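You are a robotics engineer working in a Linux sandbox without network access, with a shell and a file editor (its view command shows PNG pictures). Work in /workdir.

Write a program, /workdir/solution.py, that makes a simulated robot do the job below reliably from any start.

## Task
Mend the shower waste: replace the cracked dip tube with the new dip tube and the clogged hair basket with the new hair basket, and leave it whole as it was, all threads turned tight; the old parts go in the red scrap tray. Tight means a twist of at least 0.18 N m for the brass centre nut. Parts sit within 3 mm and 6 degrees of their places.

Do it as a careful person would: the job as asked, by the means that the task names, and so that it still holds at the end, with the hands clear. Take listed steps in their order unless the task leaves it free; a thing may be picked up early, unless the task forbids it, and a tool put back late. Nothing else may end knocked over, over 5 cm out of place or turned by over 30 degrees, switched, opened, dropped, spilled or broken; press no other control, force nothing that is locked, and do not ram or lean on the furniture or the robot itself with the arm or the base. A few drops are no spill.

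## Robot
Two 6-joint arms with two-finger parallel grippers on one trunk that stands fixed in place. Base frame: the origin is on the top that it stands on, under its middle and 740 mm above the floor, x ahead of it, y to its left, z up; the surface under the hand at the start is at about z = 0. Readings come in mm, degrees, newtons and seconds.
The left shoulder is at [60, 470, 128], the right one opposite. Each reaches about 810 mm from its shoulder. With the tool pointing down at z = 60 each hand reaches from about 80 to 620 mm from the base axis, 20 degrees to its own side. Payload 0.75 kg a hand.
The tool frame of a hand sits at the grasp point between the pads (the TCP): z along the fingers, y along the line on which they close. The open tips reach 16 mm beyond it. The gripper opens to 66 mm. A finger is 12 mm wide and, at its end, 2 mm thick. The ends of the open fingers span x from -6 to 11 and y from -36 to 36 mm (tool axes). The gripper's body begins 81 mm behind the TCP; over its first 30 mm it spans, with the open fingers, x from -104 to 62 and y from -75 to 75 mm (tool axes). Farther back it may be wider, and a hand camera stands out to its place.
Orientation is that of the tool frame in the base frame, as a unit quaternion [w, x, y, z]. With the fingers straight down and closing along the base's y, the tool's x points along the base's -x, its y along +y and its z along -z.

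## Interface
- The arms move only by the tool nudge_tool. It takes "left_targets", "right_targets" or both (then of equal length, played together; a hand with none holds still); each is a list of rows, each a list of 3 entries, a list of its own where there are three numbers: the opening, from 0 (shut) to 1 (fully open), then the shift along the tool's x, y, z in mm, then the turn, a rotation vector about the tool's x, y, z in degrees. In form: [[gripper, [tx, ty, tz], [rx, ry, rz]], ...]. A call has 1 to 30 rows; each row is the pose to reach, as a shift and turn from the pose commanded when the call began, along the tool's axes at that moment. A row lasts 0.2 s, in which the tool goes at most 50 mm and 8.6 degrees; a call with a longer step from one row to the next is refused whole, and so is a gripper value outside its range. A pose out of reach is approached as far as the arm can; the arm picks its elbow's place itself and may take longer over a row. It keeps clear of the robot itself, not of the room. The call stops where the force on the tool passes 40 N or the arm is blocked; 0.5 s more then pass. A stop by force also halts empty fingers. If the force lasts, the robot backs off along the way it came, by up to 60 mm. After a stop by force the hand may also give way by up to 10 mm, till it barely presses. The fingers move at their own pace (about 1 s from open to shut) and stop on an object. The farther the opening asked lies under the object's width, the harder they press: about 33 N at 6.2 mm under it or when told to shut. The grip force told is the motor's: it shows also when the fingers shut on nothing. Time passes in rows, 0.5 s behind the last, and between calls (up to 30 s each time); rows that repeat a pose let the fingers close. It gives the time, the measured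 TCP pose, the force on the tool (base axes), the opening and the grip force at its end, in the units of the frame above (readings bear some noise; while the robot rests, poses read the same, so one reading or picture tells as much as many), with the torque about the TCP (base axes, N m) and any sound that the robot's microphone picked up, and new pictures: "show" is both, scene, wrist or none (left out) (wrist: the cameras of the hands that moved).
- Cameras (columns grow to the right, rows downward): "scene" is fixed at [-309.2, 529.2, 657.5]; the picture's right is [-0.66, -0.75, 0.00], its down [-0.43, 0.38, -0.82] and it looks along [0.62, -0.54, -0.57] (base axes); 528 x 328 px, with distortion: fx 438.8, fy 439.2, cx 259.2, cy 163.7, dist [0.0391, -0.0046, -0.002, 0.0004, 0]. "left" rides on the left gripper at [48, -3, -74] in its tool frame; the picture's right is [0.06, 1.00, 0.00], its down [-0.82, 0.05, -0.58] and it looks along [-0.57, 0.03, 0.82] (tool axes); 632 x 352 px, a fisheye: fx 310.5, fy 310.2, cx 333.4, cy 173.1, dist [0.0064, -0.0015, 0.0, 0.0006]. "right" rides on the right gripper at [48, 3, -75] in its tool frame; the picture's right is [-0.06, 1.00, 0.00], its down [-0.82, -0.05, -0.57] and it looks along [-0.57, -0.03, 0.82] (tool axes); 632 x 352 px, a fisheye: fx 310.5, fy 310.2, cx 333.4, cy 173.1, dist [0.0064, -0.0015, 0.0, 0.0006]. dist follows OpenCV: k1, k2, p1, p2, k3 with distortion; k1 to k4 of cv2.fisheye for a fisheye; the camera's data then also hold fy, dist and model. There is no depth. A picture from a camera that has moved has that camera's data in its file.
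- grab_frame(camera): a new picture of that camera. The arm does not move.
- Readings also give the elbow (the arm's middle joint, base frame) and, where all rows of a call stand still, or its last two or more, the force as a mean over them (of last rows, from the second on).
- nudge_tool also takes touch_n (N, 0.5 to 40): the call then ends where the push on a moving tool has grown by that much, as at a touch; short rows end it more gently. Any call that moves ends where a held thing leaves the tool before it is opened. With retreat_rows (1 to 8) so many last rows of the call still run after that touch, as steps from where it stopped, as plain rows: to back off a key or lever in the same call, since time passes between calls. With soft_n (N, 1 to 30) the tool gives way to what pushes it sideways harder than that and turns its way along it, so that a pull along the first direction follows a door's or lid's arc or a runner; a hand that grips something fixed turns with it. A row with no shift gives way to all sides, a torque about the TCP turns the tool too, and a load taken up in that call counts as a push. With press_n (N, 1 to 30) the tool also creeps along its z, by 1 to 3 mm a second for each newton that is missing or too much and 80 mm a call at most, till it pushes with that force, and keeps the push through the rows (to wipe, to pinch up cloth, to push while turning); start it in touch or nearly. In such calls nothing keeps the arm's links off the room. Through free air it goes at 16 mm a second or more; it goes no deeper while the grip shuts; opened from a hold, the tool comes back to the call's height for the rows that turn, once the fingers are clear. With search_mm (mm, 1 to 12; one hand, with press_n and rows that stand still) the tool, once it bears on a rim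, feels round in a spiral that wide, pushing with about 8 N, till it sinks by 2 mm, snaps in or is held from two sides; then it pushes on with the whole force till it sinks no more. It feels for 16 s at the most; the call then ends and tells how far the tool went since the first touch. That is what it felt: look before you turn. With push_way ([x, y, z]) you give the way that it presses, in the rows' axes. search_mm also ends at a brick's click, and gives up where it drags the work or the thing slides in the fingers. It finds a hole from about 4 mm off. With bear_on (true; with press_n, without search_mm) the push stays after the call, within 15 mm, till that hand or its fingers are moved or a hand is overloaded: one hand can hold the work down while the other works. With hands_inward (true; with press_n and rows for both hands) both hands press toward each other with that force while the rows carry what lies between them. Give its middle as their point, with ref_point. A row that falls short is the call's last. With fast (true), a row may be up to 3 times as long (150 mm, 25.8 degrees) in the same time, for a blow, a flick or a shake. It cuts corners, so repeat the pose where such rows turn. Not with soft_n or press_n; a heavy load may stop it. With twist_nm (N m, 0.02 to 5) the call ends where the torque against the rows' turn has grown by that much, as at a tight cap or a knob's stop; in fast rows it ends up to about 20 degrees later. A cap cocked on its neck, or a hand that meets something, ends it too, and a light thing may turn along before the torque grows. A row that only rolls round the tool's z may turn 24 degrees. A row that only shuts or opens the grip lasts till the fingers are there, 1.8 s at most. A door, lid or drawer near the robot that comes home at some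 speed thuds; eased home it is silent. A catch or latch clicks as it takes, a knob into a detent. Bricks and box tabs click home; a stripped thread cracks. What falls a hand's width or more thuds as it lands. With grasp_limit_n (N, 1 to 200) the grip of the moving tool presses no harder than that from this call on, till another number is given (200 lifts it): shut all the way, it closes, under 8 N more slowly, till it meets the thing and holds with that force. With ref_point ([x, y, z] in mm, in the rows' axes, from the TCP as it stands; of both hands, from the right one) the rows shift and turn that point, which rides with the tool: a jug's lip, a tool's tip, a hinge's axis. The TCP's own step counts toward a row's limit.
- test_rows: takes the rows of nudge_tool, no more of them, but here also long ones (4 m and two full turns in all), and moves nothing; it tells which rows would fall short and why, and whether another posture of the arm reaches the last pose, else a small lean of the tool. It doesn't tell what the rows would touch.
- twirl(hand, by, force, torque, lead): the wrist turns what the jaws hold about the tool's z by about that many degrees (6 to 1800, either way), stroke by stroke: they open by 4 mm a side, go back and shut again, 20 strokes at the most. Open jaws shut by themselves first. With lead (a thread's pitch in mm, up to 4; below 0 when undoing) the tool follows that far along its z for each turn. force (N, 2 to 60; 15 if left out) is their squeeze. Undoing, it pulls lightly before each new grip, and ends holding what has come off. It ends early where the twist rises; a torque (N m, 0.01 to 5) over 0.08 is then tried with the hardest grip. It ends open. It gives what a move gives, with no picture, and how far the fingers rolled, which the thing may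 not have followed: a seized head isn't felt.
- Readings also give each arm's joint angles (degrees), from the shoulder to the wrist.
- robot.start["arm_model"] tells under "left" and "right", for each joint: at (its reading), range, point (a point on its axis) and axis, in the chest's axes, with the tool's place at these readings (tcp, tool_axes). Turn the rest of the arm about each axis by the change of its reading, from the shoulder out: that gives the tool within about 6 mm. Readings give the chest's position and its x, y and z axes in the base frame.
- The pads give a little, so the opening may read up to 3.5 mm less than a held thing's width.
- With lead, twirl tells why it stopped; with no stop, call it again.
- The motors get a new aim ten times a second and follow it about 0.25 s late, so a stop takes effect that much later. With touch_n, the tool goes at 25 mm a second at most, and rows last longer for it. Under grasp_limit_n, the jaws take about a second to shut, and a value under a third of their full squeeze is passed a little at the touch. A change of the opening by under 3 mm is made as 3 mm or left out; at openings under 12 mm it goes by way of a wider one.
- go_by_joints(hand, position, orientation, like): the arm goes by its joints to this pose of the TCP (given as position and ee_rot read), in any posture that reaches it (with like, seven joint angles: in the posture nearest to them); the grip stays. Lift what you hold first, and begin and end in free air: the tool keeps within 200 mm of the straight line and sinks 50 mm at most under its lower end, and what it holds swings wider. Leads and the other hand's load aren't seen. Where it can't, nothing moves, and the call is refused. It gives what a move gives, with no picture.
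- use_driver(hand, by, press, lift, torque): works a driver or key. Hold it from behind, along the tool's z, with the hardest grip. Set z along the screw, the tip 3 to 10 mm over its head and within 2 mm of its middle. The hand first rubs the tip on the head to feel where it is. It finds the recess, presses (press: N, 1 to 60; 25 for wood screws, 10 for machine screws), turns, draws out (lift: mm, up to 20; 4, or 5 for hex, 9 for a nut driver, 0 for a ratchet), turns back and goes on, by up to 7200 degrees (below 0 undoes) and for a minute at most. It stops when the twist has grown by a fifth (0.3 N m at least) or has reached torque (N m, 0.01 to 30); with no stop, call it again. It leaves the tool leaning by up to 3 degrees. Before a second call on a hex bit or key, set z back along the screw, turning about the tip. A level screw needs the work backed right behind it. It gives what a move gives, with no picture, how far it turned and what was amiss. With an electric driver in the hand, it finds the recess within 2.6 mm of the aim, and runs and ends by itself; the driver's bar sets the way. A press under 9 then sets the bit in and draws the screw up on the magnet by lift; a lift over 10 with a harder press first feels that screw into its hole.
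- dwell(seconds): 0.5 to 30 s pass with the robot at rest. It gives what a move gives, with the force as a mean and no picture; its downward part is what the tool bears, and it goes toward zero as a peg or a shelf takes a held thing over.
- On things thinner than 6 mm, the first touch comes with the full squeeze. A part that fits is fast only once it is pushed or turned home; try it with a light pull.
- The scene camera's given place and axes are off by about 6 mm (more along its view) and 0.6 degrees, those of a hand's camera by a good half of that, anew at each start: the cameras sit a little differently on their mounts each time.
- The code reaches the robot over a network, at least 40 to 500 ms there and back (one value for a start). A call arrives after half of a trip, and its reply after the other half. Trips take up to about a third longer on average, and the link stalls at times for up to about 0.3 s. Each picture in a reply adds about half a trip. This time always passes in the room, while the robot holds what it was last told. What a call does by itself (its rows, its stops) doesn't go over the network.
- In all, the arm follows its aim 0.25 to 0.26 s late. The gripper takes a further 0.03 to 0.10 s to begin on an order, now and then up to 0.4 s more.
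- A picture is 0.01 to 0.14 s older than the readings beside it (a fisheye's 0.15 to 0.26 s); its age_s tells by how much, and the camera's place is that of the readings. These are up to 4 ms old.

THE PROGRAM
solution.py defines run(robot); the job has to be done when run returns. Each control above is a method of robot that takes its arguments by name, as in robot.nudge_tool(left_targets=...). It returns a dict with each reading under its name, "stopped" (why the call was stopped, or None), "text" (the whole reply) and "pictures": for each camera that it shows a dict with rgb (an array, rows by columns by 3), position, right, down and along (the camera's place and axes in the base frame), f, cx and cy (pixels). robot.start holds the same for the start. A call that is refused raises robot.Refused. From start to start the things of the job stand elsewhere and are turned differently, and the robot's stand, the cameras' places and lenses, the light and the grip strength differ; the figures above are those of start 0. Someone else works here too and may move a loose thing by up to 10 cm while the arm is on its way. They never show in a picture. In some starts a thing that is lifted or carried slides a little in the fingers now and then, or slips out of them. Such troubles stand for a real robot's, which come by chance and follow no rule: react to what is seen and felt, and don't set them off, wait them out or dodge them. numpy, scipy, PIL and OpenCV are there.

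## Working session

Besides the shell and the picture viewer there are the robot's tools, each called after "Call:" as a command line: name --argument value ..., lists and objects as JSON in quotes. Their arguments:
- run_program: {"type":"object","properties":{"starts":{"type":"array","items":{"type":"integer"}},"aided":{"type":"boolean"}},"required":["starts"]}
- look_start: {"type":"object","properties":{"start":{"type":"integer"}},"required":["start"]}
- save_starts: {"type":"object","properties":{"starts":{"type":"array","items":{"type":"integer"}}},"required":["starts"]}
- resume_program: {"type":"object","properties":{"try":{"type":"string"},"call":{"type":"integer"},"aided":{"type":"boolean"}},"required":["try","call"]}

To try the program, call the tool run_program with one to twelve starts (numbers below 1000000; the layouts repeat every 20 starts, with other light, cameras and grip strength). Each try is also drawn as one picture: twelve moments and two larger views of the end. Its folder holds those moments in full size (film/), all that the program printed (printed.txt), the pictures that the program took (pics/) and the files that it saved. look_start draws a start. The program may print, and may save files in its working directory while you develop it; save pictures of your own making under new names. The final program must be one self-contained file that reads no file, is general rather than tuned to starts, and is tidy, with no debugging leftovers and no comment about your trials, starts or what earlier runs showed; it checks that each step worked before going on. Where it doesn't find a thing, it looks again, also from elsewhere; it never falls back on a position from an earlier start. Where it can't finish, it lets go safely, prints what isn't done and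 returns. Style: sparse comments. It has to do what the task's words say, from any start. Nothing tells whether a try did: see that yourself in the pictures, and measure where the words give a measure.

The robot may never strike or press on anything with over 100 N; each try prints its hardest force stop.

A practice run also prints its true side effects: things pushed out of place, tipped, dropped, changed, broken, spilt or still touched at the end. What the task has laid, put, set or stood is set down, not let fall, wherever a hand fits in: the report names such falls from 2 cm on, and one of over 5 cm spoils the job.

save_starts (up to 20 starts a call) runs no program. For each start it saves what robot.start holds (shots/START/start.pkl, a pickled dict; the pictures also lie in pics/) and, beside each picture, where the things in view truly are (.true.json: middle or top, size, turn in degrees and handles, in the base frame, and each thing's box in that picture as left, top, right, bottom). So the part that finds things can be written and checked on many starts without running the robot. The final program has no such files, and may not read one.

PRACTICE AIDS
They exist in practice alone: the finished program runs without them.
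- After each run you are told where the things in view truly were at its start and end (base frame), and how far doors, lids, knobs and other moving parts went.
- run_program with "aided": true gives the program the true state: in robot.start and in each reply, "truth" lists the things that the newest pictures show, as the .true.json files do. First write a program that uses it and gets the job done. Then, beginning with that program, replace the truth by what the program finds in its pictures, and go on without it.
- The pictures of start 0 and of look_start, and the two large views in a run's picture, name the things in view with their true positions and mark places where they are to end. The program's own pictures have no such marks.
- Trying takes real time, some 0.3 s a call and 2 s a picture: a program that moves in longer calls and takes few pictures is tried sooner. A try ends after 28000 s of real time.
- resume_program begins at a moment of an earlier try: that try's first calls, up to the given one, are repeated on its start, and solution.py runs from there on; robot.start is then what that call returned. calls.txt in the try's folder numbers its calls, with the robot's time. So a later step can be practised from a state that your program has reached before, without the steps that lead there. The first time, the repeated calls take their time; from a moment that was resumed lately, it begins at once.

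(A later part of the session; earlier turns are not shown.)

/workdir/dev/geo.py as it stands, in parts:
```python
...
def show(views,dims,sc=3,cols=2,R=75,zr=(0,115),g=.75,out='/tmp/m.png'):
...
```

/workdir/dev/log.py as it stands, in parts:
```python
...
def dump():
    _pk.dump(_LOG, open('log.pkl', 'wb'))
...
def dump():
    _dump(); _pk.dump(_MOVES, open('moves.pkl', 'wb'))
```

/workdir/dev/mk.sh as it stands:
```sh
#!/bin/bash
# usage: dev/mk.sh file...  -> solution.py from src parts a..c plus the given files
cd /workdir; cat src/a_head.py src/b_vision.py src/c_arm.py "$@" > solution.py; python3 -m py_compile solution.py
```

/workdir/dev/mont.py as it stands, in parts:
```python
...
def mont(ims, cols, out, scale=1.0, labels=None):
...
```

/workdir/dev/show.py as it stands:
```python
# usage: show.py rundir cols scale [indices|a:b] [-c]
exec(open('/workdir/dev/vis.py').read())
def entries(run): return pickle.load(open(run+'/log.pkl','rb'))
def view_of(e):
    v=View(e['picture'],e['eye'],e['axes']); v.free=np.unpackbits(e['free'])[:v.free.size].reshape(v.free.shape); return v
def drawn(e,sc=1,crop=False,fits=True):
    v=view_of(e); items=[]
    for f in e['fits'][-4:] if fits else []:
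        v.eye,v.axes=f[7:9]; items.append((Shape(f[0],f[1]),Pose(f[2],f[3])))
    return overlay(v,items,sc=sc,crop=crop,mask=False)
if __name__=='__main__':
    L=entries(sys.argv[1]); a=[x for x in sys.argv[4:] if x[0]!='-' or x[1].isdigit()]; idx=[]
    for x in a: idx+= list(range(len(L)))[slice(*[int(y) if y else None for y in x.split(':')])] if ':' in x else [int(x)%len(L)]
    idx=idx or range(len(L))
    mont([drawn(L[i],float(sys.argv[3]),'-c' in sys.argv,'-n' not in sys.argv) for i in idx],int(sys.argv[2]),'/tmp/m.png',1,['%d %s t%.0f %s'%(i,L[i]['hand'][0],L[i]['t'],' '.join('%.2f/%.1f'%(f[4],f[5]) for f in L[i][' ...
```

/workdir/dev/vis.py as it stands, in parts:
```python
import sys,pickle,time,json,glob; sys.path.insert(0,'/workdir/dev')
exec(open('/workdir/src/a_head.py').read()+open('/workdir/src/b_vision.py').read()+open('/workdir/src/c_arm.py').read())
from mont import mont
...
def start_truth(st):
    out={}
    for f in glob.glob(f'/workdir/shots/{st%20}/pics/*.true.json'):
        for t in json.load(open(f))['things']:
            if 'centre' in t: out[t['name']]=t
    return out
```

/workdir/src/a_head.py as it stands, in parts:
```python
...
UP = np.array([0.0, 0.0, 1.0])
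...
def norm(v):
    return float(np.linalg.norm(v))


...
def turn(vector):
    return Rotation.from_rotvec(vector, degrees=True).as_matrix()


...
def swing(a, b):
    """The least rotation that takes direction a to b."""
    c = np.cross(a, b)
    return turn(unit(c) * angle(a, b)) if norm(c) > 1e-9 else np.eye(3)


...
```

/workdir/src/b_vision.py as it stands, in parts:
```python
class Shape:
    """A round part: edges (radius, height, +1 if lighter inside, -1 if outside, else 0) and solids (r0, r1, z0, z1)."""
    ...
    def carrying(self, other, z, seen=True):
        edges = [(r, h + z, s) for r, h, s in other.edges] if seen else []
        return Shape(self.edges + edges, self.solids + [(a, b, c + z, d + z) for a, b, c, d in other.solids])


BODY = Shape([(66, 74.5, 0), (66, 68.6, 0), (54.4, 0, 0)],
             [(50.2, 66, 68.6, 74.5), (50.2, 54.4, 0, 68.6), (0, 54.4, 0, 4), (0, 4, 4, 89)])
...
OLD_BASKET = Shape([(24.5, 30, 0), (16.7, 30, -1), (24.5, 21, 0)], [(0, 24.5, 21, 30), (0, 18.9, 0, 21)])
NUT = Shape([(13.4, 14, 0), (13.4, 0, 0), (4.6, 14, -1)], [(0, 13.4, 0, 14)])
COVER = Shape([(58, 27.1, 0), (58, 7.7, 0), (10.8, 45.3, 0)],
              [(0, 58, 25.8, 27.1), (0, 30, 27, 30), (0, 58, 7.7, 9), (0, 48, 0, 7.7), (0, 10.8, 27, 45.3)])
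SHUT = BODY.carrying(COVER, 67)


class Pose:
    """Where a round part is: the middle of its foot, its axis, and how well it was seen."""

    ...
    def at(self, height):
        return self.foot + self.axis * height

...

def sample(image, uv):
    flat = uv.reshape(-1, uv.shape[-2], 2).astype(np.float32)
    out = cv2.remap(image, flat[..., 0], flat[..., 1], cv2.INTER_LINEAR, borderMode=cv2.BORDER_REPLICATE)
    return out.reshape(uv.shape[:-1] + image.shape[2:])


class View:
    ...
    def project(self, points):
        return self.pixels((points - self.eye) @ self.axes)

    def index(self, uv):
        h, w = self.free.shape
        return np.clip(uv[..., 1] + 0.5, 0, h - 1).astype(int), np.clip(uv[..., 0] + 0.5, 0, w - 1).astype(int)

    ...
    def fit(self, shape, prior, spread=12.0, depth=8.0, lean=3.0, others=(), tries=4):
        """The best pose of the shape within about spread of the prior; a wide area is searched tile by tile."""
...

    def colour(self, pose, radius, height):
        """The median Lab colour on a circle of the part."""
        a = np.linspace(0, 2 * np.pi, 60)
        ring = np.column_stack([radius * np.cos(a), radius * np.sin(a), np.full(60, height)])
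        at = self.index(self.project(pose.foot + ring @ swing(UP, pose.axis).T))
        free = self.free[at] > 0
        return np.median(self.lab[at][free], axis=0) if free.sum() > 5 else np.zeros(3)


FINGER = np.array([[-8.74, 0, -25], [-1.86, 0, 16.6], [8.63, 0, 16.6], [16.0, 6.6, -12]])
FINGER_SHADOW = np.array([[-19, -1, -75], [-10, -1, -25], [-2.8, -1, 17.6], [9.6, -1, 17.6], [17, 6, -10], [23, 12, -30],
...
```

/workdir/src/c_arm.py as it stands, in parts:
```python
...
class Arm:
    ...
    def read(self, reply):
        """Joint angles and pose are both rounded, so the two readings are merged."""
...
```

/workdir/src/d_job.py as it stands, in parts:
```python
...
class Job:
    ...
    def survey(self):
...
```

View /tmp/m.png

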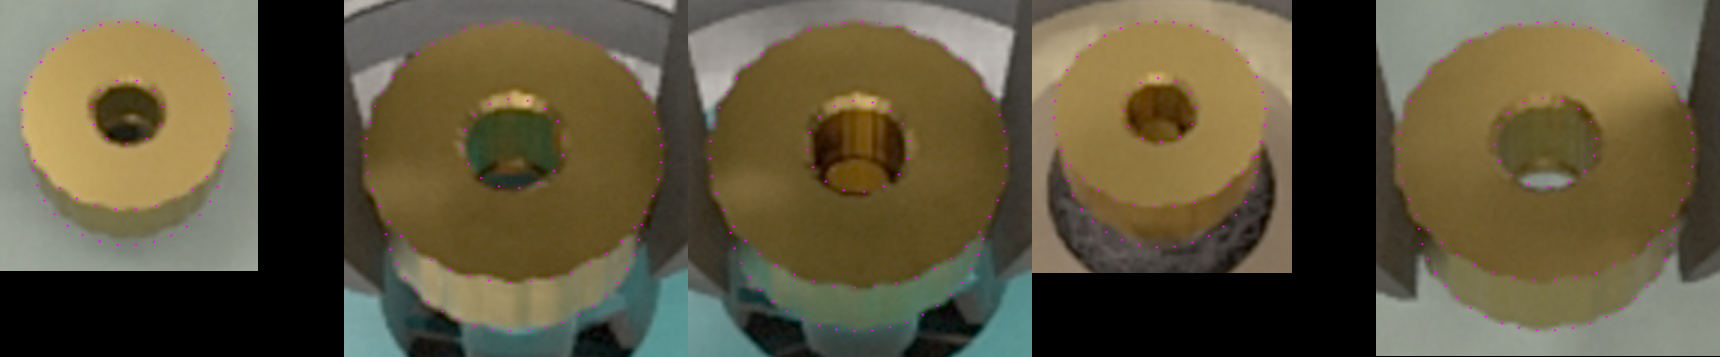

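```bash
cd /workdir && python3 - <<'EOF'
exec(open('dev/show.py').read().split("if __name__")[0])
A=entries('runs/025_start0'); B=entries('runs/017_start0')
E=[A[4],B[6],B[0],A[5],A[6],A[7],B[1],B[2],B[3],B[4]]
V=[view_of(e) for e in E]; P=[[Pose(f[2]) for f in e['fits'] if f[0][0][0]==13.4][0] for e in E]
for edges in ([(13.4,14,0),(13.4,0,0),(4.6,14,-1)],[(13.2,14,0),(13.2,2,0)],[(13.2,14,0),(13.2,1,0)],[(13.2,14,0),(13.2,3,0)],[(13.2,14,0),(13.2,2,0),(5.2,14,0)],[(13.2,14,0),(13.2,2,0),(4.3,13.1,-1)],[(13.4,14,0),(13.4,2,0),(4.3,13.1,-1)]):
    S=Shape(edges,[(5.2,13.2,edges[1][1],14)]); out=[]
    for v,p,e in zip(V,P,E):
        q=v.fit(S,p,3,4,4); t=e['tool']; out.append(np.r_[(q.at(7)-e['position'])@t,np.degrees(q.axis@t)[0]-np.degrees(UP@t)[0],q.foot[2],q.score])
    out=np.array(out); print(edges); print('  lean',out[:,3],'\n  z',out[:3,4],'x',out[3:,0],'tz',out[3:,2],'score',out[:,5].mean().round(3))
EOF
```

```text
[(13.4, 14, 0), (13.4, 0, 0), (4.6, 14, -1)]
  lean [2.59 2.1  0.49 2.3  0.79 1.95 2.86 2.16 2.45 2.93] 
  z [-0.83 -1.08 83.58] x [-1.42 -1.45 -1.38 -1.62 -1.34 -1.83 -1.93] tz [11.99 11.97 11.69 11.24 11.03 11.71 11.84] score 0.54
[(13.2, 14, 0), (13.2, 2, 0)]
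  lean [ 1.35  1.37  0.9   0.88 -0.86  0.58  1.56  0.83  0.79  1.31] 
  z [ 1.29  0.77 84.64] x [-0.14 -0.1  -0.17 -0.32 -0.27 -0.37 -0.46] tz [10.13 10.02  9.95  9.4   9.42  9.68  9.81] score 0.687
[(13.2, 14, 0), (13.2, 1, 0)]
  lean [2.09 2.06 1.44 1.72 0.03 1.32 2.07 1.55 1.89 2.15] 
  z [ 0.85  0.36 84.33] x [-0.49 -0.5  -0.48 -0.77 -0.61 -0.85 -0.94] tz [10.57 10.52 10.31  9.94  9.83 10.29 10.41] score 0.661
[(13.2, 14, 0), (13.2, 3, 0)]
  lean [ 0.39  0.55  0.17 -0.23 -1.71 -0.43  0.63 -0.19 -0.18  0.18] 
  z [ 1.82  1.46 85.2 ] x [0.45 0.37 0.26 0.19 0.2  0.16 0.04] tz [9.37 9.42 9.4  8.77 8.84 9.03 9.17] score 0.702
[(13.2, 14, 0), (13.2, 2, 0), (5.2, 14, 0)]
  lean [ 1.27  1.22  0.76  0.87 -0.93  0.57  1.19  0.24  0.94  1.43] 
  z [ 1.26  0.79 84.71] x [-0.19 -0.14 -0.22 -0.37 -0.38 -0.39 -0.53] tz [10.23 10.11 10.04  9.51  9.61  9.76  9.95] score 0.608
[(13.2, 14, 0), (13.2, 2, 0), (4.3, 13.1, -1)]
  lean [ 1.42  1.27  0.88  0.96 -0.84  0.61  1.85  1.    0.86  1.32] 
  z [ 1.22  0.76 84.61] x [-0.16 -0.13 -0.16 -0.35 -0.26 -0.37 -0.48] tz [10.16 10.07  9.93  9.51  9.47  9.71  9.83] score 0.671
[(13.4, 14, 0), (13.4, 2, 0), (4.3, 13.1, -1)]
  lean [ 1.23  1.1   0.46  0.66 -1.1   0.08  1.53  0.85  0.71  0.97] 
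  z [-0.13 -0.58 83.52] x [-0.66 -0.64 -0.62 -0.88 -0.81 -0.95 -0.98] tz [10.98 10.91 10.69 10.36 10.37 10.64 10.64] score 0.672
```

```bash
cd /workdir && python3 - <<'EOF'
s=open('src/b_vision.py').read()
s=s.replace("NUT = Shape([(13.4, 14, 0), (13.4, 0, 0), (4.6, 14, -1)], [(0, 13.4, 0, 14)])","NUT = Shape([(13.4, 14, 0), (13.4, 3, 0)], [(0, 13.4, 3, 14), (0, 8, 0, 3)])")
old=s[s.index("    def colour(self"):s.index("FINGER = ")]
new='''    def tint(self, pose, radius, height):
        """The median colour, regardless of brightness, on a circle of the part."""
        at = self.index(self.project(circle(pose, radius, height)))
        free = self.free[at] > 0
        return np.median(tints(self.lab[at][free]), axis=0) if free.sum() > 5 else np.full(2, 9.0)

    def ground(self, z):
        """The colours that the picture shows on a level plane, cell by cell, and where it shows them."""
        points = np.dstack([CELLS, np.full(CELLS.shape[:2], z)])
        at, rays = self.index(self.project(points)), points - self.eye
        rays /= np.linalg.norm(rays, axis=2)[..., None]
        return self.lab[at], (self.free[at] > 0) & (rays[..., 2] < -0.35) & (rays @ self.axes[:, 2] > 0.55)


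def find_tray(views, last=None):
    """The red tray's middle and the bearing of its long side, or None."""
    votes, count = np.zeros((2,) + CELLS.shape[:2], np.float32)
    for view in views:
        lab, shown = view.ground(14)
        red = (tints(lab)[..., 0] > 0.35) & (lab[..., 1] > 0.7 * lab[..., 2])
        shown &= red | (lab[..., 0] > 20)
        votes += shown * np.where(red, 1, -0.7)
        count += shown
    votes /= np.maximum(count, 1)
    best, found = 400, None
    for way in np.arange(-90, 90, 3.0) + (last[1] if last else 0):
        inside = (abs(np.mgrid[-40:41, -40:41].transpose(1, 2, 0) * CELL @ turn(way * UP)[:2, :2]) < [122, 102]).all(2)
        score = cv2.filter2D(votes, -1, inside.astype(np.float32), borderType=cv2.BORDER_CONSTANT)
        if last:
            score -= 0.5 * (np.linalg.norm(CELLS - last[0][:2], axis=2) + 2 * abs(way - last[1]))
        if score.max() > best:
            best, found = score.max(), (np.r_[CELLS.reshape(-1, 2)[score.argmax()], 4], way)
    return found


def find_room(views):
    """For each cell, how far the bare table top reaches round it."""
    bare = np.zeros(CELLS.shape[:2], bool)
    for view in views:
        lab, shown = view.ground(0)
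        tint = tints(cv2.medianBlur(lab, 3))
        near = shown & (lab[..., 0] > 20)
        if near.sum() > 500:
            table = np.median(tint[near & (tint[..., 0] <= np.percentile(tint[near][:, 0], 50))], axis=0)
            bare |= near & (np.linalg.norm(tint - table, axis=2) < 0.075)
    bare = cv2.medianBlur(bare.astype(np.uint8), 5)
    return cv2.distanceTransform(np.pad(bare, 1), cv2.DIST_L2, 5)[1:-1, 1:-1] * CELL


'''
s=s.replace(old,new)
s=s.replace('''def sample(image, uv):''','''def circle(pose, radius, height):
    a = np.linspace(0, 2 * np.pi, 60)
    return pose.foot + np.column_stack([radius * np.cos(a), radius * np.sin(a), np.full(60, height)]) @ swing(UP, pose.axis).T


def tints(lab):
    return lab[..., 1:] / (lab[..., :1] + 16)


def sample(image, uv):''')
s=s.replace("SHUT = BODY.carrying(COVER, 67)\n","SHUT = BODY.carrying(COVER, 67)\n\nCELL = 4\nCELLS = np.dstack(np.mgrid[-160:600:CELL, -600:600:CELL]).astype(float)\n")
open('src/b_vision.py','w').write(s)
EOF
cat > dev/t_ground.py <<'EOF'
exec(open('/workdir/dev/show.py').read().split("if __name__")[0])
ims=[]
for run in sys.argv[1:]:
    st=int(run.split('start')[1]); E=entries(run)[:14]; V=[view_of(e) for e in E]; T=start_truth(st)
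    t=time.time(); tray=find_tray(V); t1=time.time(); room=find_room(V); t2=time.time()
    print(st,tray,T['red scrap tray']['centre'],T['red scrap tray']['yaw']+90,'%.1f %.1f'%(t1-t,t2-t1))
    acc=np.zeros(CELLS.shape[:2]+(3,)); n=np.zeros(CELLS.shape[:2])
    for v in V:
        lab,sh=v.ground(0); acc+=lab*sh[...,None]; n+=sh
    im=(cv2.cvtColor((acc/np.maximum(n,1)[...,None]).astype(np.float32),cv2.COLOR_Lab2RGB)*255).astype(np.uint8)
    im2=im.copy(); im2[room>0]=(0,120,0); im2[room>70]=(0,255,0)
    ims+=[im[::-1,::-1],im2[::-1,::-1]]
mont(ims,4,'/tmp/m.png',1.2)
EOF
python3 dev/t_ground.py runs/012_start*
```

```text
Traceback (most recent call last):
  File "/workdir/dev/t_ground.py", line 4, in <module>
    st=int(run.split('start')[1]); E=entries(run)[:14]; V=[view_of(e) for e in E]; T=start_truth(st)
                                                           ~~~~~~~^^^
  File "<string>", line 5, in view_of
KeyError: 'picture'
```

View /tmp/m.png

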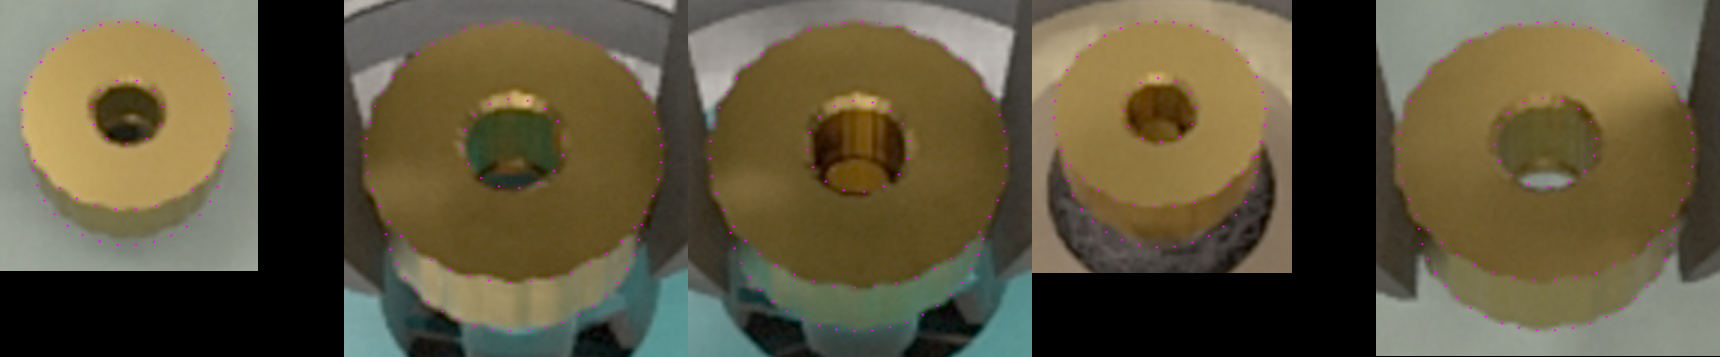

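```bash
cd /workdir && cat > dev/e23.py <<'EOF'


def run(robot):
    job = Job(robot)
    try:
        job.survey()
        for e, v in zip(_LOG, job.views): e['eye'], e['axes'] = v.eye, v.axes
    finally:
        dump()
EOF
dev/mk.sh src/d_job.py dev/log.py dev/e23.py
```

```text
(no output)
```

Call:
run_program --starts '[1,2,4,5,8,10,12,14,17,19]' --aided true

```text
start 1: the program ran to its end; ended at 76 s after 32 calls; force stops 0; side effects: none; picture: runs/027_start1/film.png
truly, at the start (base frame, mm): shower waste body middle [204.0, -27.0, 45.0], turned -76.0 degrees; new dip tube middle [316.0, 295.0, 28.0], turned 53.0 degrees; new hair basket middle [199.0, 262.0, 19.0], turned -167.0 degrees; chrome waste cover middle [194.0, -29.0, 90.0], turned -76.0 degrees; red scrap tray top [285.0, -242.0, 4.0], turned -91.0 degrees; shower waste leaflet middle [527.0, -18.0, 133.0], turned -88.0 degrees; red scrap tray middle [285.0, -242.0, 14.0], turned -91.0 degrees; waste spares tray middle [275.0, 235.0, 19.0], turned -90.0 degrees
truly, at the end (base frame, mm): shower waste body middle [204.0, -27.0, 45.0], turned -76.0 degrees; new dip tube middle [316.0, 295.0, 28.0], turned 53.0 degrees; new hair basket middle [199.0, 262.0, 19.0], turned -167.0 degrees; chrome waste cover middle [194.0, -29.0, 90.0], turned -76.0 degrees; cracked dip tube middle [194.0, -29.0, 42.0], turned -76.0 degrees; red scrap tray top [285.0, -242.0, 4.0], turned -91.0 degrees; waste spares tray middle [275.0, 235.0, 19.0], turned -90.0 degrees; red scrap tray middle [285.0, -242.0, 14.0], turned -91.0 degrees; thread tape reel middle [412.0, 557.0, 23.0], turned -90.0 degrees; thread tape reel middle [410.0, 560.0, 8.0], turned -90.0 degrees
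sightings 11 [203.7 -26.3   0. ] [ 1.2  0.4  0.  -4.7 -2.   0.4] [-1.3 -0.3 -0.3  3.5 -1.3  0.1]

start 2: the program ran to its end; ended at 72 s after 32 calls; force stops 0; side effects: none; picture: runs/027_start2/film.png
truly, at the start (base frame, mm): shower waste body middle [354.0, -116.0, 45.0], turned -70.0 degrees; new dip tube middle [362.0, 187.0, 29.0], turned -21.0 degrees; new hair basket middle [250.0, 154.0, 19.0], turned -1.0 degrees; chrome waste cover middle [344.0, -120.0, 90.0], turned -70.0 degrees; red scrap tray top [288.0, -349.0, 4.0], turned -87.0 degrees; waste spares tray middle [302.0, 144.0, 19.0], turned -88.0 degrees; red scrap tray middle [288.0, -349.0, 14.0], turned -87.0 degrees; shower waste leaflet middle [570.0, -100.0, 133.0], turned -90.0 degrees
truly, at the end (base frame, mm): shower waste body middle [354.0, -116.0, 45.0], turned -70.0 degrees; new dip tube middle [362.0, 187.0, 29.0], turned -21.0 degrees; new hair basket middle [250.0, 154.0, 19.0], turned -1.0 degrees; chrome waste cover middle [344.0, -120.0, 90.0], turned -70.0 degrees; cracked dip tube middle [344.0, -120.0, 42.0], turned -70.0 degrees; red scrap tray top [288.0, -349.0, 4.0], turned -87.0 degrees; red scrap tray middle [288.0, -349.0, 14.0], turned -87.0 degrees; waste spares tray middle [302.0, 144.0, 19.0], turned -88.0 degrees; thread tape reel middle [462.0, 457.0, 23.0], turned -90.0 degrees; thread tape reel middle [460.0, 460.0, 8.0], turned -90.0 degrees
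sightings 9 [ 345.4 -122.2    0. ] [-0.6  0.4 -0.9  0.7  1.6 -1.4] [ 0.4 -0.2  0.1 -1.5 -0.4 -0.6]

start 4: the program ran to its end; ended at 74 s after 32 calls; force stops 0; side effects: none; picture: runs/027_start4/film.png
truly, at the start (base frame, mm): shower waste body middle [349.0, -59.0, 45.0], turned -76.0 degrees; new dip tube middle [347.0, 194.0, 30.0], turned -93.0 degrees; new hair basket middle [257.0, 219.0, 20.0], turned 9.0 degrees; chrome waste cover middle [339.0, -62.0, 90.0], turned -76.0 degrees; red scrap tray top [275.0, -305.0, 4.0], turned -76.0 degrees; red scrap tray middle [275.0, -305.0, 14.0], turned -76.0 degrees; waste spares tray middle [303.0, 216.0, 19.0], turned -93.0 degrees; shower waste leaflet middle [579.0, -43.0, 133.0], turned -88.0 degrees
truly, at the end (base frame, mm): shower waste body middle [349.0, -59.0, 45.0], turned -76.0 degrees; new dip tube middle [347.0, 194.0, 30.0], turned -93.0 degrees; new hair basket middle [257.0, 219.0, 20.0], turned 9.0 degrees; chrome waste cover middle [339.0, -62.0, 90.0], turned -76.0 degrees; cracked dip tube middle [339.0, -62.0, 42.0], turned -76.0 degrees; clogged hair basket middle [339.0, -62.0, 60.0], turned -76.0 degrees; red scrap tray top [275.0, -305.0, 4.0], turned -76.0 degrees; red scrap tray middle [275.0, -305.0, 14.0], turned -76.0 degrees; waste spares tray middle [303.0, 216.0, 19.0], turned -93.0 degrees; thread tape reel middle [462.0, 507.0, 23.0], turned -90.0 degrees; thread tape reel middle [460.0, 510.0, 8.0], turned -90.0 degrees
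sightings 10 [334.6 -59.4   0. ] [ 1.   0.1  0.1 -3.6  1.3  0.7] [ 1.9 -0.  -0.  -3.3 -0.5 -4.6]

start 5: the program ran to its end; ended at 73 s after 32 calls; force stops 0; side effects: none; picture: runs/027_start5/film.png
truly, at the start (base frame, mm): shower waste body middle [158.0, -14.0, 45.0], turned -94.0 degrees; new dip tube middle [266.0, 227.0, 30.0], turned -90.0 degrees; new hair basket middle [151.0, 206.0, 21.0], turned -90.0 degrees; chrome waste cover middle [148.0, -13.0, 90.0], turned -94.0 degrees; red scrap tray top [183.0, -254.0, 4.0], turned -99.0 degrees; shower waste leaflet middle [483.0, 43.0, 133.0], turned -90.0 degrees; waste spares tray middle [221.0, 247.0, 19.0], turned -90.0 degrees; red scrap tray middle [183.0, -254.0, 14.0], turned -99.0 degrees
truly, at the end (base frame, mm): shower waste body middle [158.0, -14.0, 45.0], turned -94.0 degrees; new dip tube middle [266.0, 227.0, 30.0], turned -90.0 degrees; new hair basket middle [151.0, 206.0, 21.0], turned -90.0 degrees; chrome waste cover middle [148.0, -13.0, 90.0], turned -94.0 degrees; cracked dip tube middle [148.0, -13.0, 42.0], turned -94.0 degrees; red scrap tray top [183.0, -254.0, 4.0], turned -99.0 degrees; red scrap tray middle [183.0, -254.0, 14.0], turned -99.0 degrees; waste spares tray middle [221.0, 247.0, 19.0], turned -90.0 degrees; thread tape reel middle [362.0, 557.0, 23.0], turned -90.0 degrees; thread tape reel middle [360.0, 560.0, 8.0], turned -90.0 degrees; tap grease tub middle [380.0, -560.0, 20.0], turned -110.0 degrees
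sightings 12 [151.4 -12.5   0. ] [ 0.2  0.1 -0.1 -1.8  0.1 -0. ] [ 0.9 -0.4 -0.1 -0.5 -2.4  3. ]

start 8: the program ran to its end; ended at 77 s after 32 calls; force stops 0; side effects: none; picture: runs/027_start8/film.png
truly, at the start (base frame, mm): shower waste body middle [295.0, -52.0, 45.0], turned -59.0 degrees; new dip tube middle [256.0, 255.0, 28.0], turned 85.0 degrees; new hair basket middle [267.0, 127.0, 19.0], turned 37.0 degrees; chrome waste cover middle [286.0, -57.0, 90.0], turned -59.0 degrees; cracked dip tube middle [286.0, -57.0, 42.0], turned -59.0 degrees; clogged hair basket middle [286.0, -57.0, 60.0], turned -59.0 degrees; red scrap tray top [278.0, -327.0, 4.0], turned -68.0 degrees; waste spares tray middle [255.0, 191.0, 19.0], turned -82.0 degrees; shower waste leaflet middle [573.0, -72.0, 133.0], turned -88.0 degrees; red scrap tray middle [278.0, -327.0, 14.0], turned -68.0 degrees
truly, at the end (base frame, mm): shower waste body middle [295.0, -52.0, 45.0], turned -59.0 degrees; new dip tube middle [256.0, 255.0, 28.0], turned 85.0 degrees; new hair basket middle [267.0, 127.0, 19.0], turned 37.0 degrees; chrome waste cover middle [286.0, -57.0, 90.0], turned -59.0 degrees; cracked dip tube middle [286.0, -57.0, 42.0], turned -59.0 degrees; clogged hair basket middle [286.0, -57.0, 60.0], turned -59.0 degrees; red scrap tray top [278.0, -327.0, 4.0], turned -68.0 degrees; red scrap tray middle [278.0, -327.0, 14.0], turned -68.0 degrees; waste spares tray middle [255.0, 191.0, 19.0], turned -82.0 degrees; thread tape reel middle [462.0, 507.0, 23.0], turned -90.0 degrees; thread tape reel middle [460.0, 510.0, 8.0], turned -90.0 degrees
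sightings 10 [285.  -59.8   0. ] [ 0.1 -0.1 -0.5  1.  -0.3  0.5] [-1.1 -0.6  0.2  1.3  1.7  1. ]

start 10: the program did not end by itself; ended at 72 s after 32 calls; force stops 0; side effects: none; picture: runs/027_start10/film.png
truly, at the start (base frame, mm): shower waste body middle [222.0, -59.0, 45.0], turned -61.0 degrees; new dip tube middle [357.0, 194.0, 30.0], turned -86.0 degrees; new hair basket middle [255.0, 245.0, 19.0], turned -103.0 degrees; chrome waste cover middle [213.0, -64.0, 90.0], turned -61.0 degrees; red scrap tray top [323.0, -310.0, 4.0], turned -79.0 degrees; waste spares tray middle [311.0, 210.0, 19.0], turned -86.0 degrees; red scrap tray middle [323.0, -310.0, 14.0], turned -79.0 degrees; shower waste leaflet middle [578.0, -60.0, 133.0], turned -89.0 degrees; thread tape reel middle [462.0, 507.0, 23.0], turned -90.0 degrees
truly, at the end (base frame, mm): shower waste body middle [222.0, -59.0, 45.0], turned -61.0 degrees; new dip tube middle [357.0, 194.0, 30.0], turned -86.0 degrees; new hair basket middle [255.0, 245.0, 19.0], turned -103.0 degrees; chrome waste cover middle [213.0, -64.0, 90.0], turned -61.0 degrees; cracked dip tube middle [213.0, -64.0, 42.0], turned -61.0 degrees; red scrap tray top [323.0, -310.0, 4.0], turned -79.0 degrees; red scrap tray middle [323.0, -310.0, 14.0], turned -79.0 degrees; waste spares tray middle [311.0, 210.0, 19.0], turned -86.0 degrees; thread tape reel middle [462.0, 507.0, 23.0], turned -90.0 degrees; thread tape reel middle [460.0, 510.0, 8.0], turned -90.0 degrees

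start 12: the program ran to its end; ended at 75 s after 32 calls; force stops 0; side effects: none; picture: runs/027_start12/film.png
truly, at the start (base frame, mm): shower waste body middle [201.0, 6.0, 45.0], turned -86.0 degrees; new dip tube middle [261.0, 274.0, 29.0], turned -119.0 degrees; new hair basket middle [146.0, 245.0, 19.0], turned 126.0 degrees; chrome waste cover middle [191.0, 6.0, 90.0], turned -86.0 degrees; red scrap tray top [197.0, -252.0, 4.0], turned -59.0 degrees; tap grease tub middle [380.0, -560.0, 20.0], turned -110.0 degrees; waste spares tray middle [225.0, 235.0, 19.0], turned -90.0 degrees; shower waste leaflet middle [480.0, 13.0, 133.0], turned -90.0 degrees; red scrap tray middle [197.0, -252.0, 14.0], turned -59.0 degrees; thread tape reel middle [362.0, 557.0, 23.0], turned -90.0 degrees
truly, at the end (base frame, mm): shower waste body middle [201.0, 6.0, 45.0], turned -86.0 degrees; new dip tube middle [261.0, 274.0, 29.0], turned -119.0 degrees; new hair basket middle [146.0, 245.0, 19.0], turned 126.0 degrees; chrome waste cover middle [191.0, 6.0, 90.0], turned -86.0 degrees; cracked dip tube middle [191.0, 6.0, 42.0], turned -86.0 degrees; clogged hair basket middle [191.0, 6.0, 60.0], turned -86.0 degrees; red scrap tray top [197.0, -252.0, 4.0], turned -59.0 degrees; red scrap tray middle [197.0, -252.0, 14.0], turned -59.0 degrees; waste spares tray middle [225.0, 235.0, 19.0], turned -90.0 degrees; thread tape reel middle [362.0, 557.0, 23.0], turned -90.0 degrees; thread tape reel middle [360.0, 560.0, 8.0], turned -90.0 degrees; tap grease tub middle [380.0, -560.0, 20.0], turned -110.0 degrees
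sightings 12 [190.4   7.4   0. ] [ 1.5  0.1  0.1 -4.  -0.8  3.6] [-0.9  0.   0.1  1.2  1.2  0.5]

start 14: the program ran to its end; ended at 73 s after 32 calls; force stops 0; side effects: none; picture: runs/027_start14/film.png
truly, at the start (base frame, mm): shower waste body middle [365.0, 11.0, 45.0], turned -93.0 degrees; new dip tube middle [358.0, 238.0, 30.0], turned -95.0 degrees; new hair basket middle [253.0, 290.0, 19.0], turned 153.0 degrees; chrome waste cover middle [354.0, 12.0, 90.0], turned -93.0 degrees; red scrap tray top [275.0, -191.0, 4.0], turned -84.0 degrees; waste spares tray middle [315.0, 262.0, 19.0], turned -95.0 degrees; red scrap tray middle [275.0, -191.0, 14.0], turned -84.0 degrees; shower waste leaflet middle [577.0, 0.0, 133.0], turned -92.0 degrees; thread tape reel middle [462.0, 557.0, 23.0], turned -90.0 degrees; thread tape reel middle [460.0, 560.0, 8.0], turned -90.0 degrees
truly, at the end (base frame, mm): shower waste body middle [365.0, 11.0, 45.0], turned -93.0 degrees; new dip tube middle [358.0, 238.0, 30.0], turned -95.0 degrees; new hair basket middle [253.0, 290.0, 19.0], turned 153.0 degrees; chrome waste cover middle [354.0, 12.0, 90.0], turned -93.0 degrees; cracked dip tube middle [354.0, 12.0, 42.0], turned -93.0 degrees; clogged hair basket middle [354.0, 12.0, 60.0], turned -93.0 degrees; red scrap tray top [275.0, -191.0, 4.0], turned -84.0 degrees; red scrap tray middle [275.0, -191.0, 14.0], turned -84.0 degrees; waste spares tray middle [315.0, 262.0, 19.0], turned -95.0 degrees
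sightings 9 [358.8  11.6   0. ] [ 0.   0.2 -0.2  0.  -0.7 -2.4] [-0.8  0.1 -0.2  1.2 -0.  -0.1]

start 17: the program ran to its end; ended at 83 s after 32 calls; force stops 0; side effects: none; picture: runs/027_start17/film.png
truly, at the start (base frame, mm): shower waste body middle [263.0, -2.0, 45.0], turned -113.0 degrees; new dip tube middle [320.0, 215.0, 30.0], turned -90.0 degrees; new hair basket middle [205.0, 195.0, 21.0], turned -90.0 degrees; chrome waste cover middle [254.0, 3.0, 90.0], turned -113.0 degrees; red scrap tray top [254.0, -267.0, 4.0], turned -116.0 degrees; waste spares tray middle [275.0, 235.0, 19.0], turned -90.0 degrees; shower waste leaflet middle [522.0, -5.0, 133.0], turned -90.0 degrees; red scrap tray middle [254.0, -267.0, 14.0], turned -116.0 degrees
truly, at the end (base frame, mm): shower waste body middle [263.0, -2.0, 45.0], turned -113.0 degrees; new dip tube middle [320.0, 215.0, 30.0], turned -90.0 degrees; new hair basket middle [205.0, 195.0, 21.0], turned -90.0 degrees; chrome waste cover middle [254.0, 3.0, 90.0], turned -113.0 degrees; cracked dip tube middle [254.0, 3.0, 42.0], turned -113.0 degrees; clogged hair basket middle [254.0, 3.0, 60.0], turned -113.0 degrees; red scrap tray top [254.0, -267.0, 4.0], turned -116.0 degrees; red scrap tray middle [254.0, -267.0, 14.0], turned -116.0 degrees; waste spares tray middle [275.0, 235.0, 19.0], turned -90.0 degrees; thread tape reel middle [412.0, 557.0, 23.0], turned -90.0 degrees; tap grease tub middle [430.0, -560.0, 20.0], turned -110.0 degrees; thread tape reel middle [410.0, 560.0, 8.0], turned -90.0 degrees
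sightings 14 [264.    1.1   0. ] [-0.6 -0.1 -0.2  2.5 -2.5  3.5] [-2.1 -0.2 -0.4  2.6  0.7 -0.4]

start 19: the program ran to its end; ended at 73 s after 32 calls; force stops 0; side effects: none; picture: runs/027_start19/film.png
truly, at the start (base frame, mm): shower waste body middle [268.0, 22.0, 45.0], turned -97.0 degrees; new dip tube middle [326.0, 303.0, 28.0], turned 13.0 degrees; new hair basket middle [319.0, 187.0, 19.0], turned -78.0 degrees; chrome waste cover middle [257.0, 23.0, 90.0], turned -97.0 degrees; cracked dip tube middle [257.0, 23.0, 42.0], turned -97.0 degrees; clogged hair basket middle [257.0, 23.0, 60.0], turned -97.0 degrees; red scrap tray top [260.0, -191.0, 4.0], turned -100.0 degrees; waste spares tray middle [325.0, 235.0, 19.0], turned -90.0 degrees; shower waste leaflet middle [573.0, -36.0, 133.0], turned -91.0 degrees; red scrap tray middle [260.0, -191.0, 14.0], turned -100.0 degrees
truly, at the end (base frame, mm): shower waste body middle [268.0, 22.0, 45.0], turned -97.0 degrees; new dip tube middle [326.0, 303.0, 28.0], turned 13.0 degrees; new hair basket middle [319.0, 187.0, 19.0], turned -78.0 degrees; chrome waste cover middle [257.0, 23.0, 90.0], turned -97.0 degrees; cracked dip tube middle [257.0, 23.0, 42.0], turned -97.0 degrees; clogged hair basket middle [257.0, 23.0, 60.0], turned -97.0 degrees; red scrap tray top [260.0, -191.0, 4.0], turned -100.0 degrees; red scrap tray middle [260.0, -191.0, 14.0], turned -100.0 degrees; waste spares tray middle [325.0, 235.0, 19.0], turned -90.0 degrees
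sightings 12 [254.1  25.2   0. ] [ 1.2  0.   0.  -3.2  0.4 -2.1] [-0.7  0.3 -0.5  0.7  2.3  0.5]
```

```bash
cd /workdir; python3 dev/t_ground.py $(ls -d runs/027*)
```

```text
1 (array([ 304., -244.,    4.]), np.float64(0.0)) [285.0, -242.0, 14.0] -1.0 0.2 0.1Traceback (most recent call last):
  File "/workdir/dev/t_ground.py", line 4, in <module>
    st=int(run.split('start')[1]); E=entries(run)[:14]; V=[view_of(e) for e in E]; T=start_truth(st)
                                     ~~~~~~~^^^^^
  File "<string>", line 3, in entries
FileNotFoundError: [Errno 2] No such file or directory: 'runs/027_start10/log.pkl'
```

View /tmp/m.png

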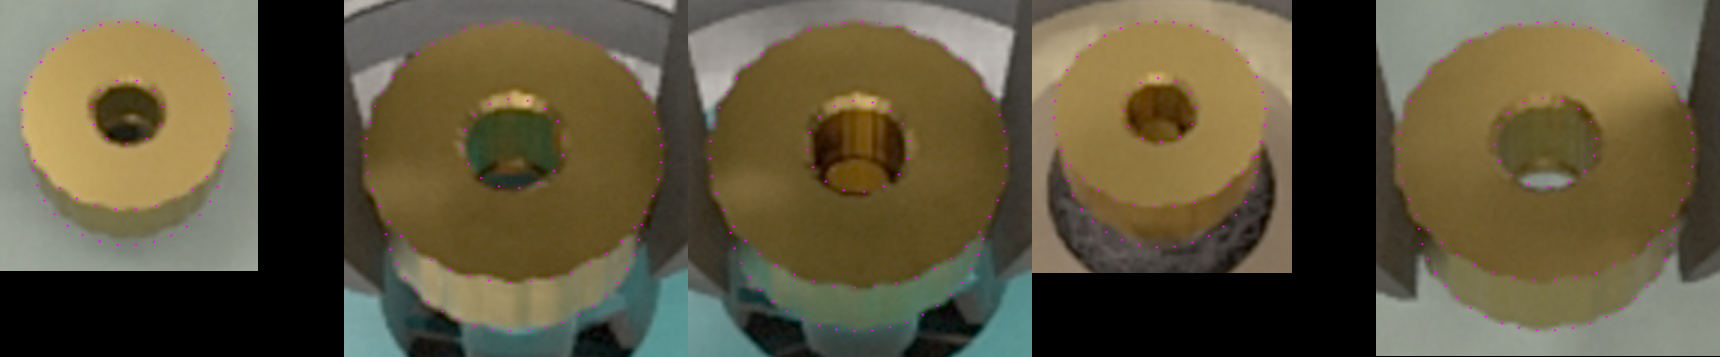

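```bash
cd /workdir && ls runs/027_start10; cat runs/027_start10/printed.txt; tail -2 runs/027_start10/calls.txt; free -m; cat /sys/fs/cgroup/memory.max /sys/fs/cgroup/memory.events 2>/dev/null; dmesg 2>/dev/null | tail -3; python3 dev/t_ground.py $(ls -d runs/027* | grep -v start10)
```

```text
calls.txt
film
film.png
pics
printed.txt
solution.py
31 69.1 s nudge_tool
32 71.9 s nudge_tool
               total        used        free      shared  buff/cache   available
Mem:            3984         365        3399          13         439        3619
Swap:              0           0           0
1 (array([ 304., -244.,    4.]), np.float64(0.0)) [285.0, -242.0, 14.0] -1.0 0.2 0.1
12 (array([ 196., -256.,    4.]), np.float64(30.0)) [197.0, -252.0, 14.0] 31.0 0.2 0.1
14 (array([ 284., -192.,    4.]), np.float64(6.0)) [275.0, -191.0, 14.0] 6.0 0.2 0.1
17 (array([ 264., -272.,    4.]), np.float64(-27.0)) [254.0, -267.0, 14.0] -26.0 0.2 0.1
19 (array([ 260., -192.,    4.]), np.float64(-12.0)) [260.0, -191.0, 14.0] -10.0 0.2 0.1
2 (array([ 292., -360.,    4.]), np.float64(0.0)) [288.0, -349.0, 14.0] 3.0 0.2 0.1
4 (array([ 276., -308.,    4.]), np.float64(15.0)) [275.0, -305.0, 14.0] 14.0 0.2 0.1
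5 (array([ 192., -260.,    4.]), np.float64(-6.0)) [183.0, -254.0, 14.0] -9.0 0.2 0.1
8 (array([ 276., -336.,    4.]), np.float64(21.0)) [278.0, -327.0, 14.0] 22.0 0.2 0.1
```

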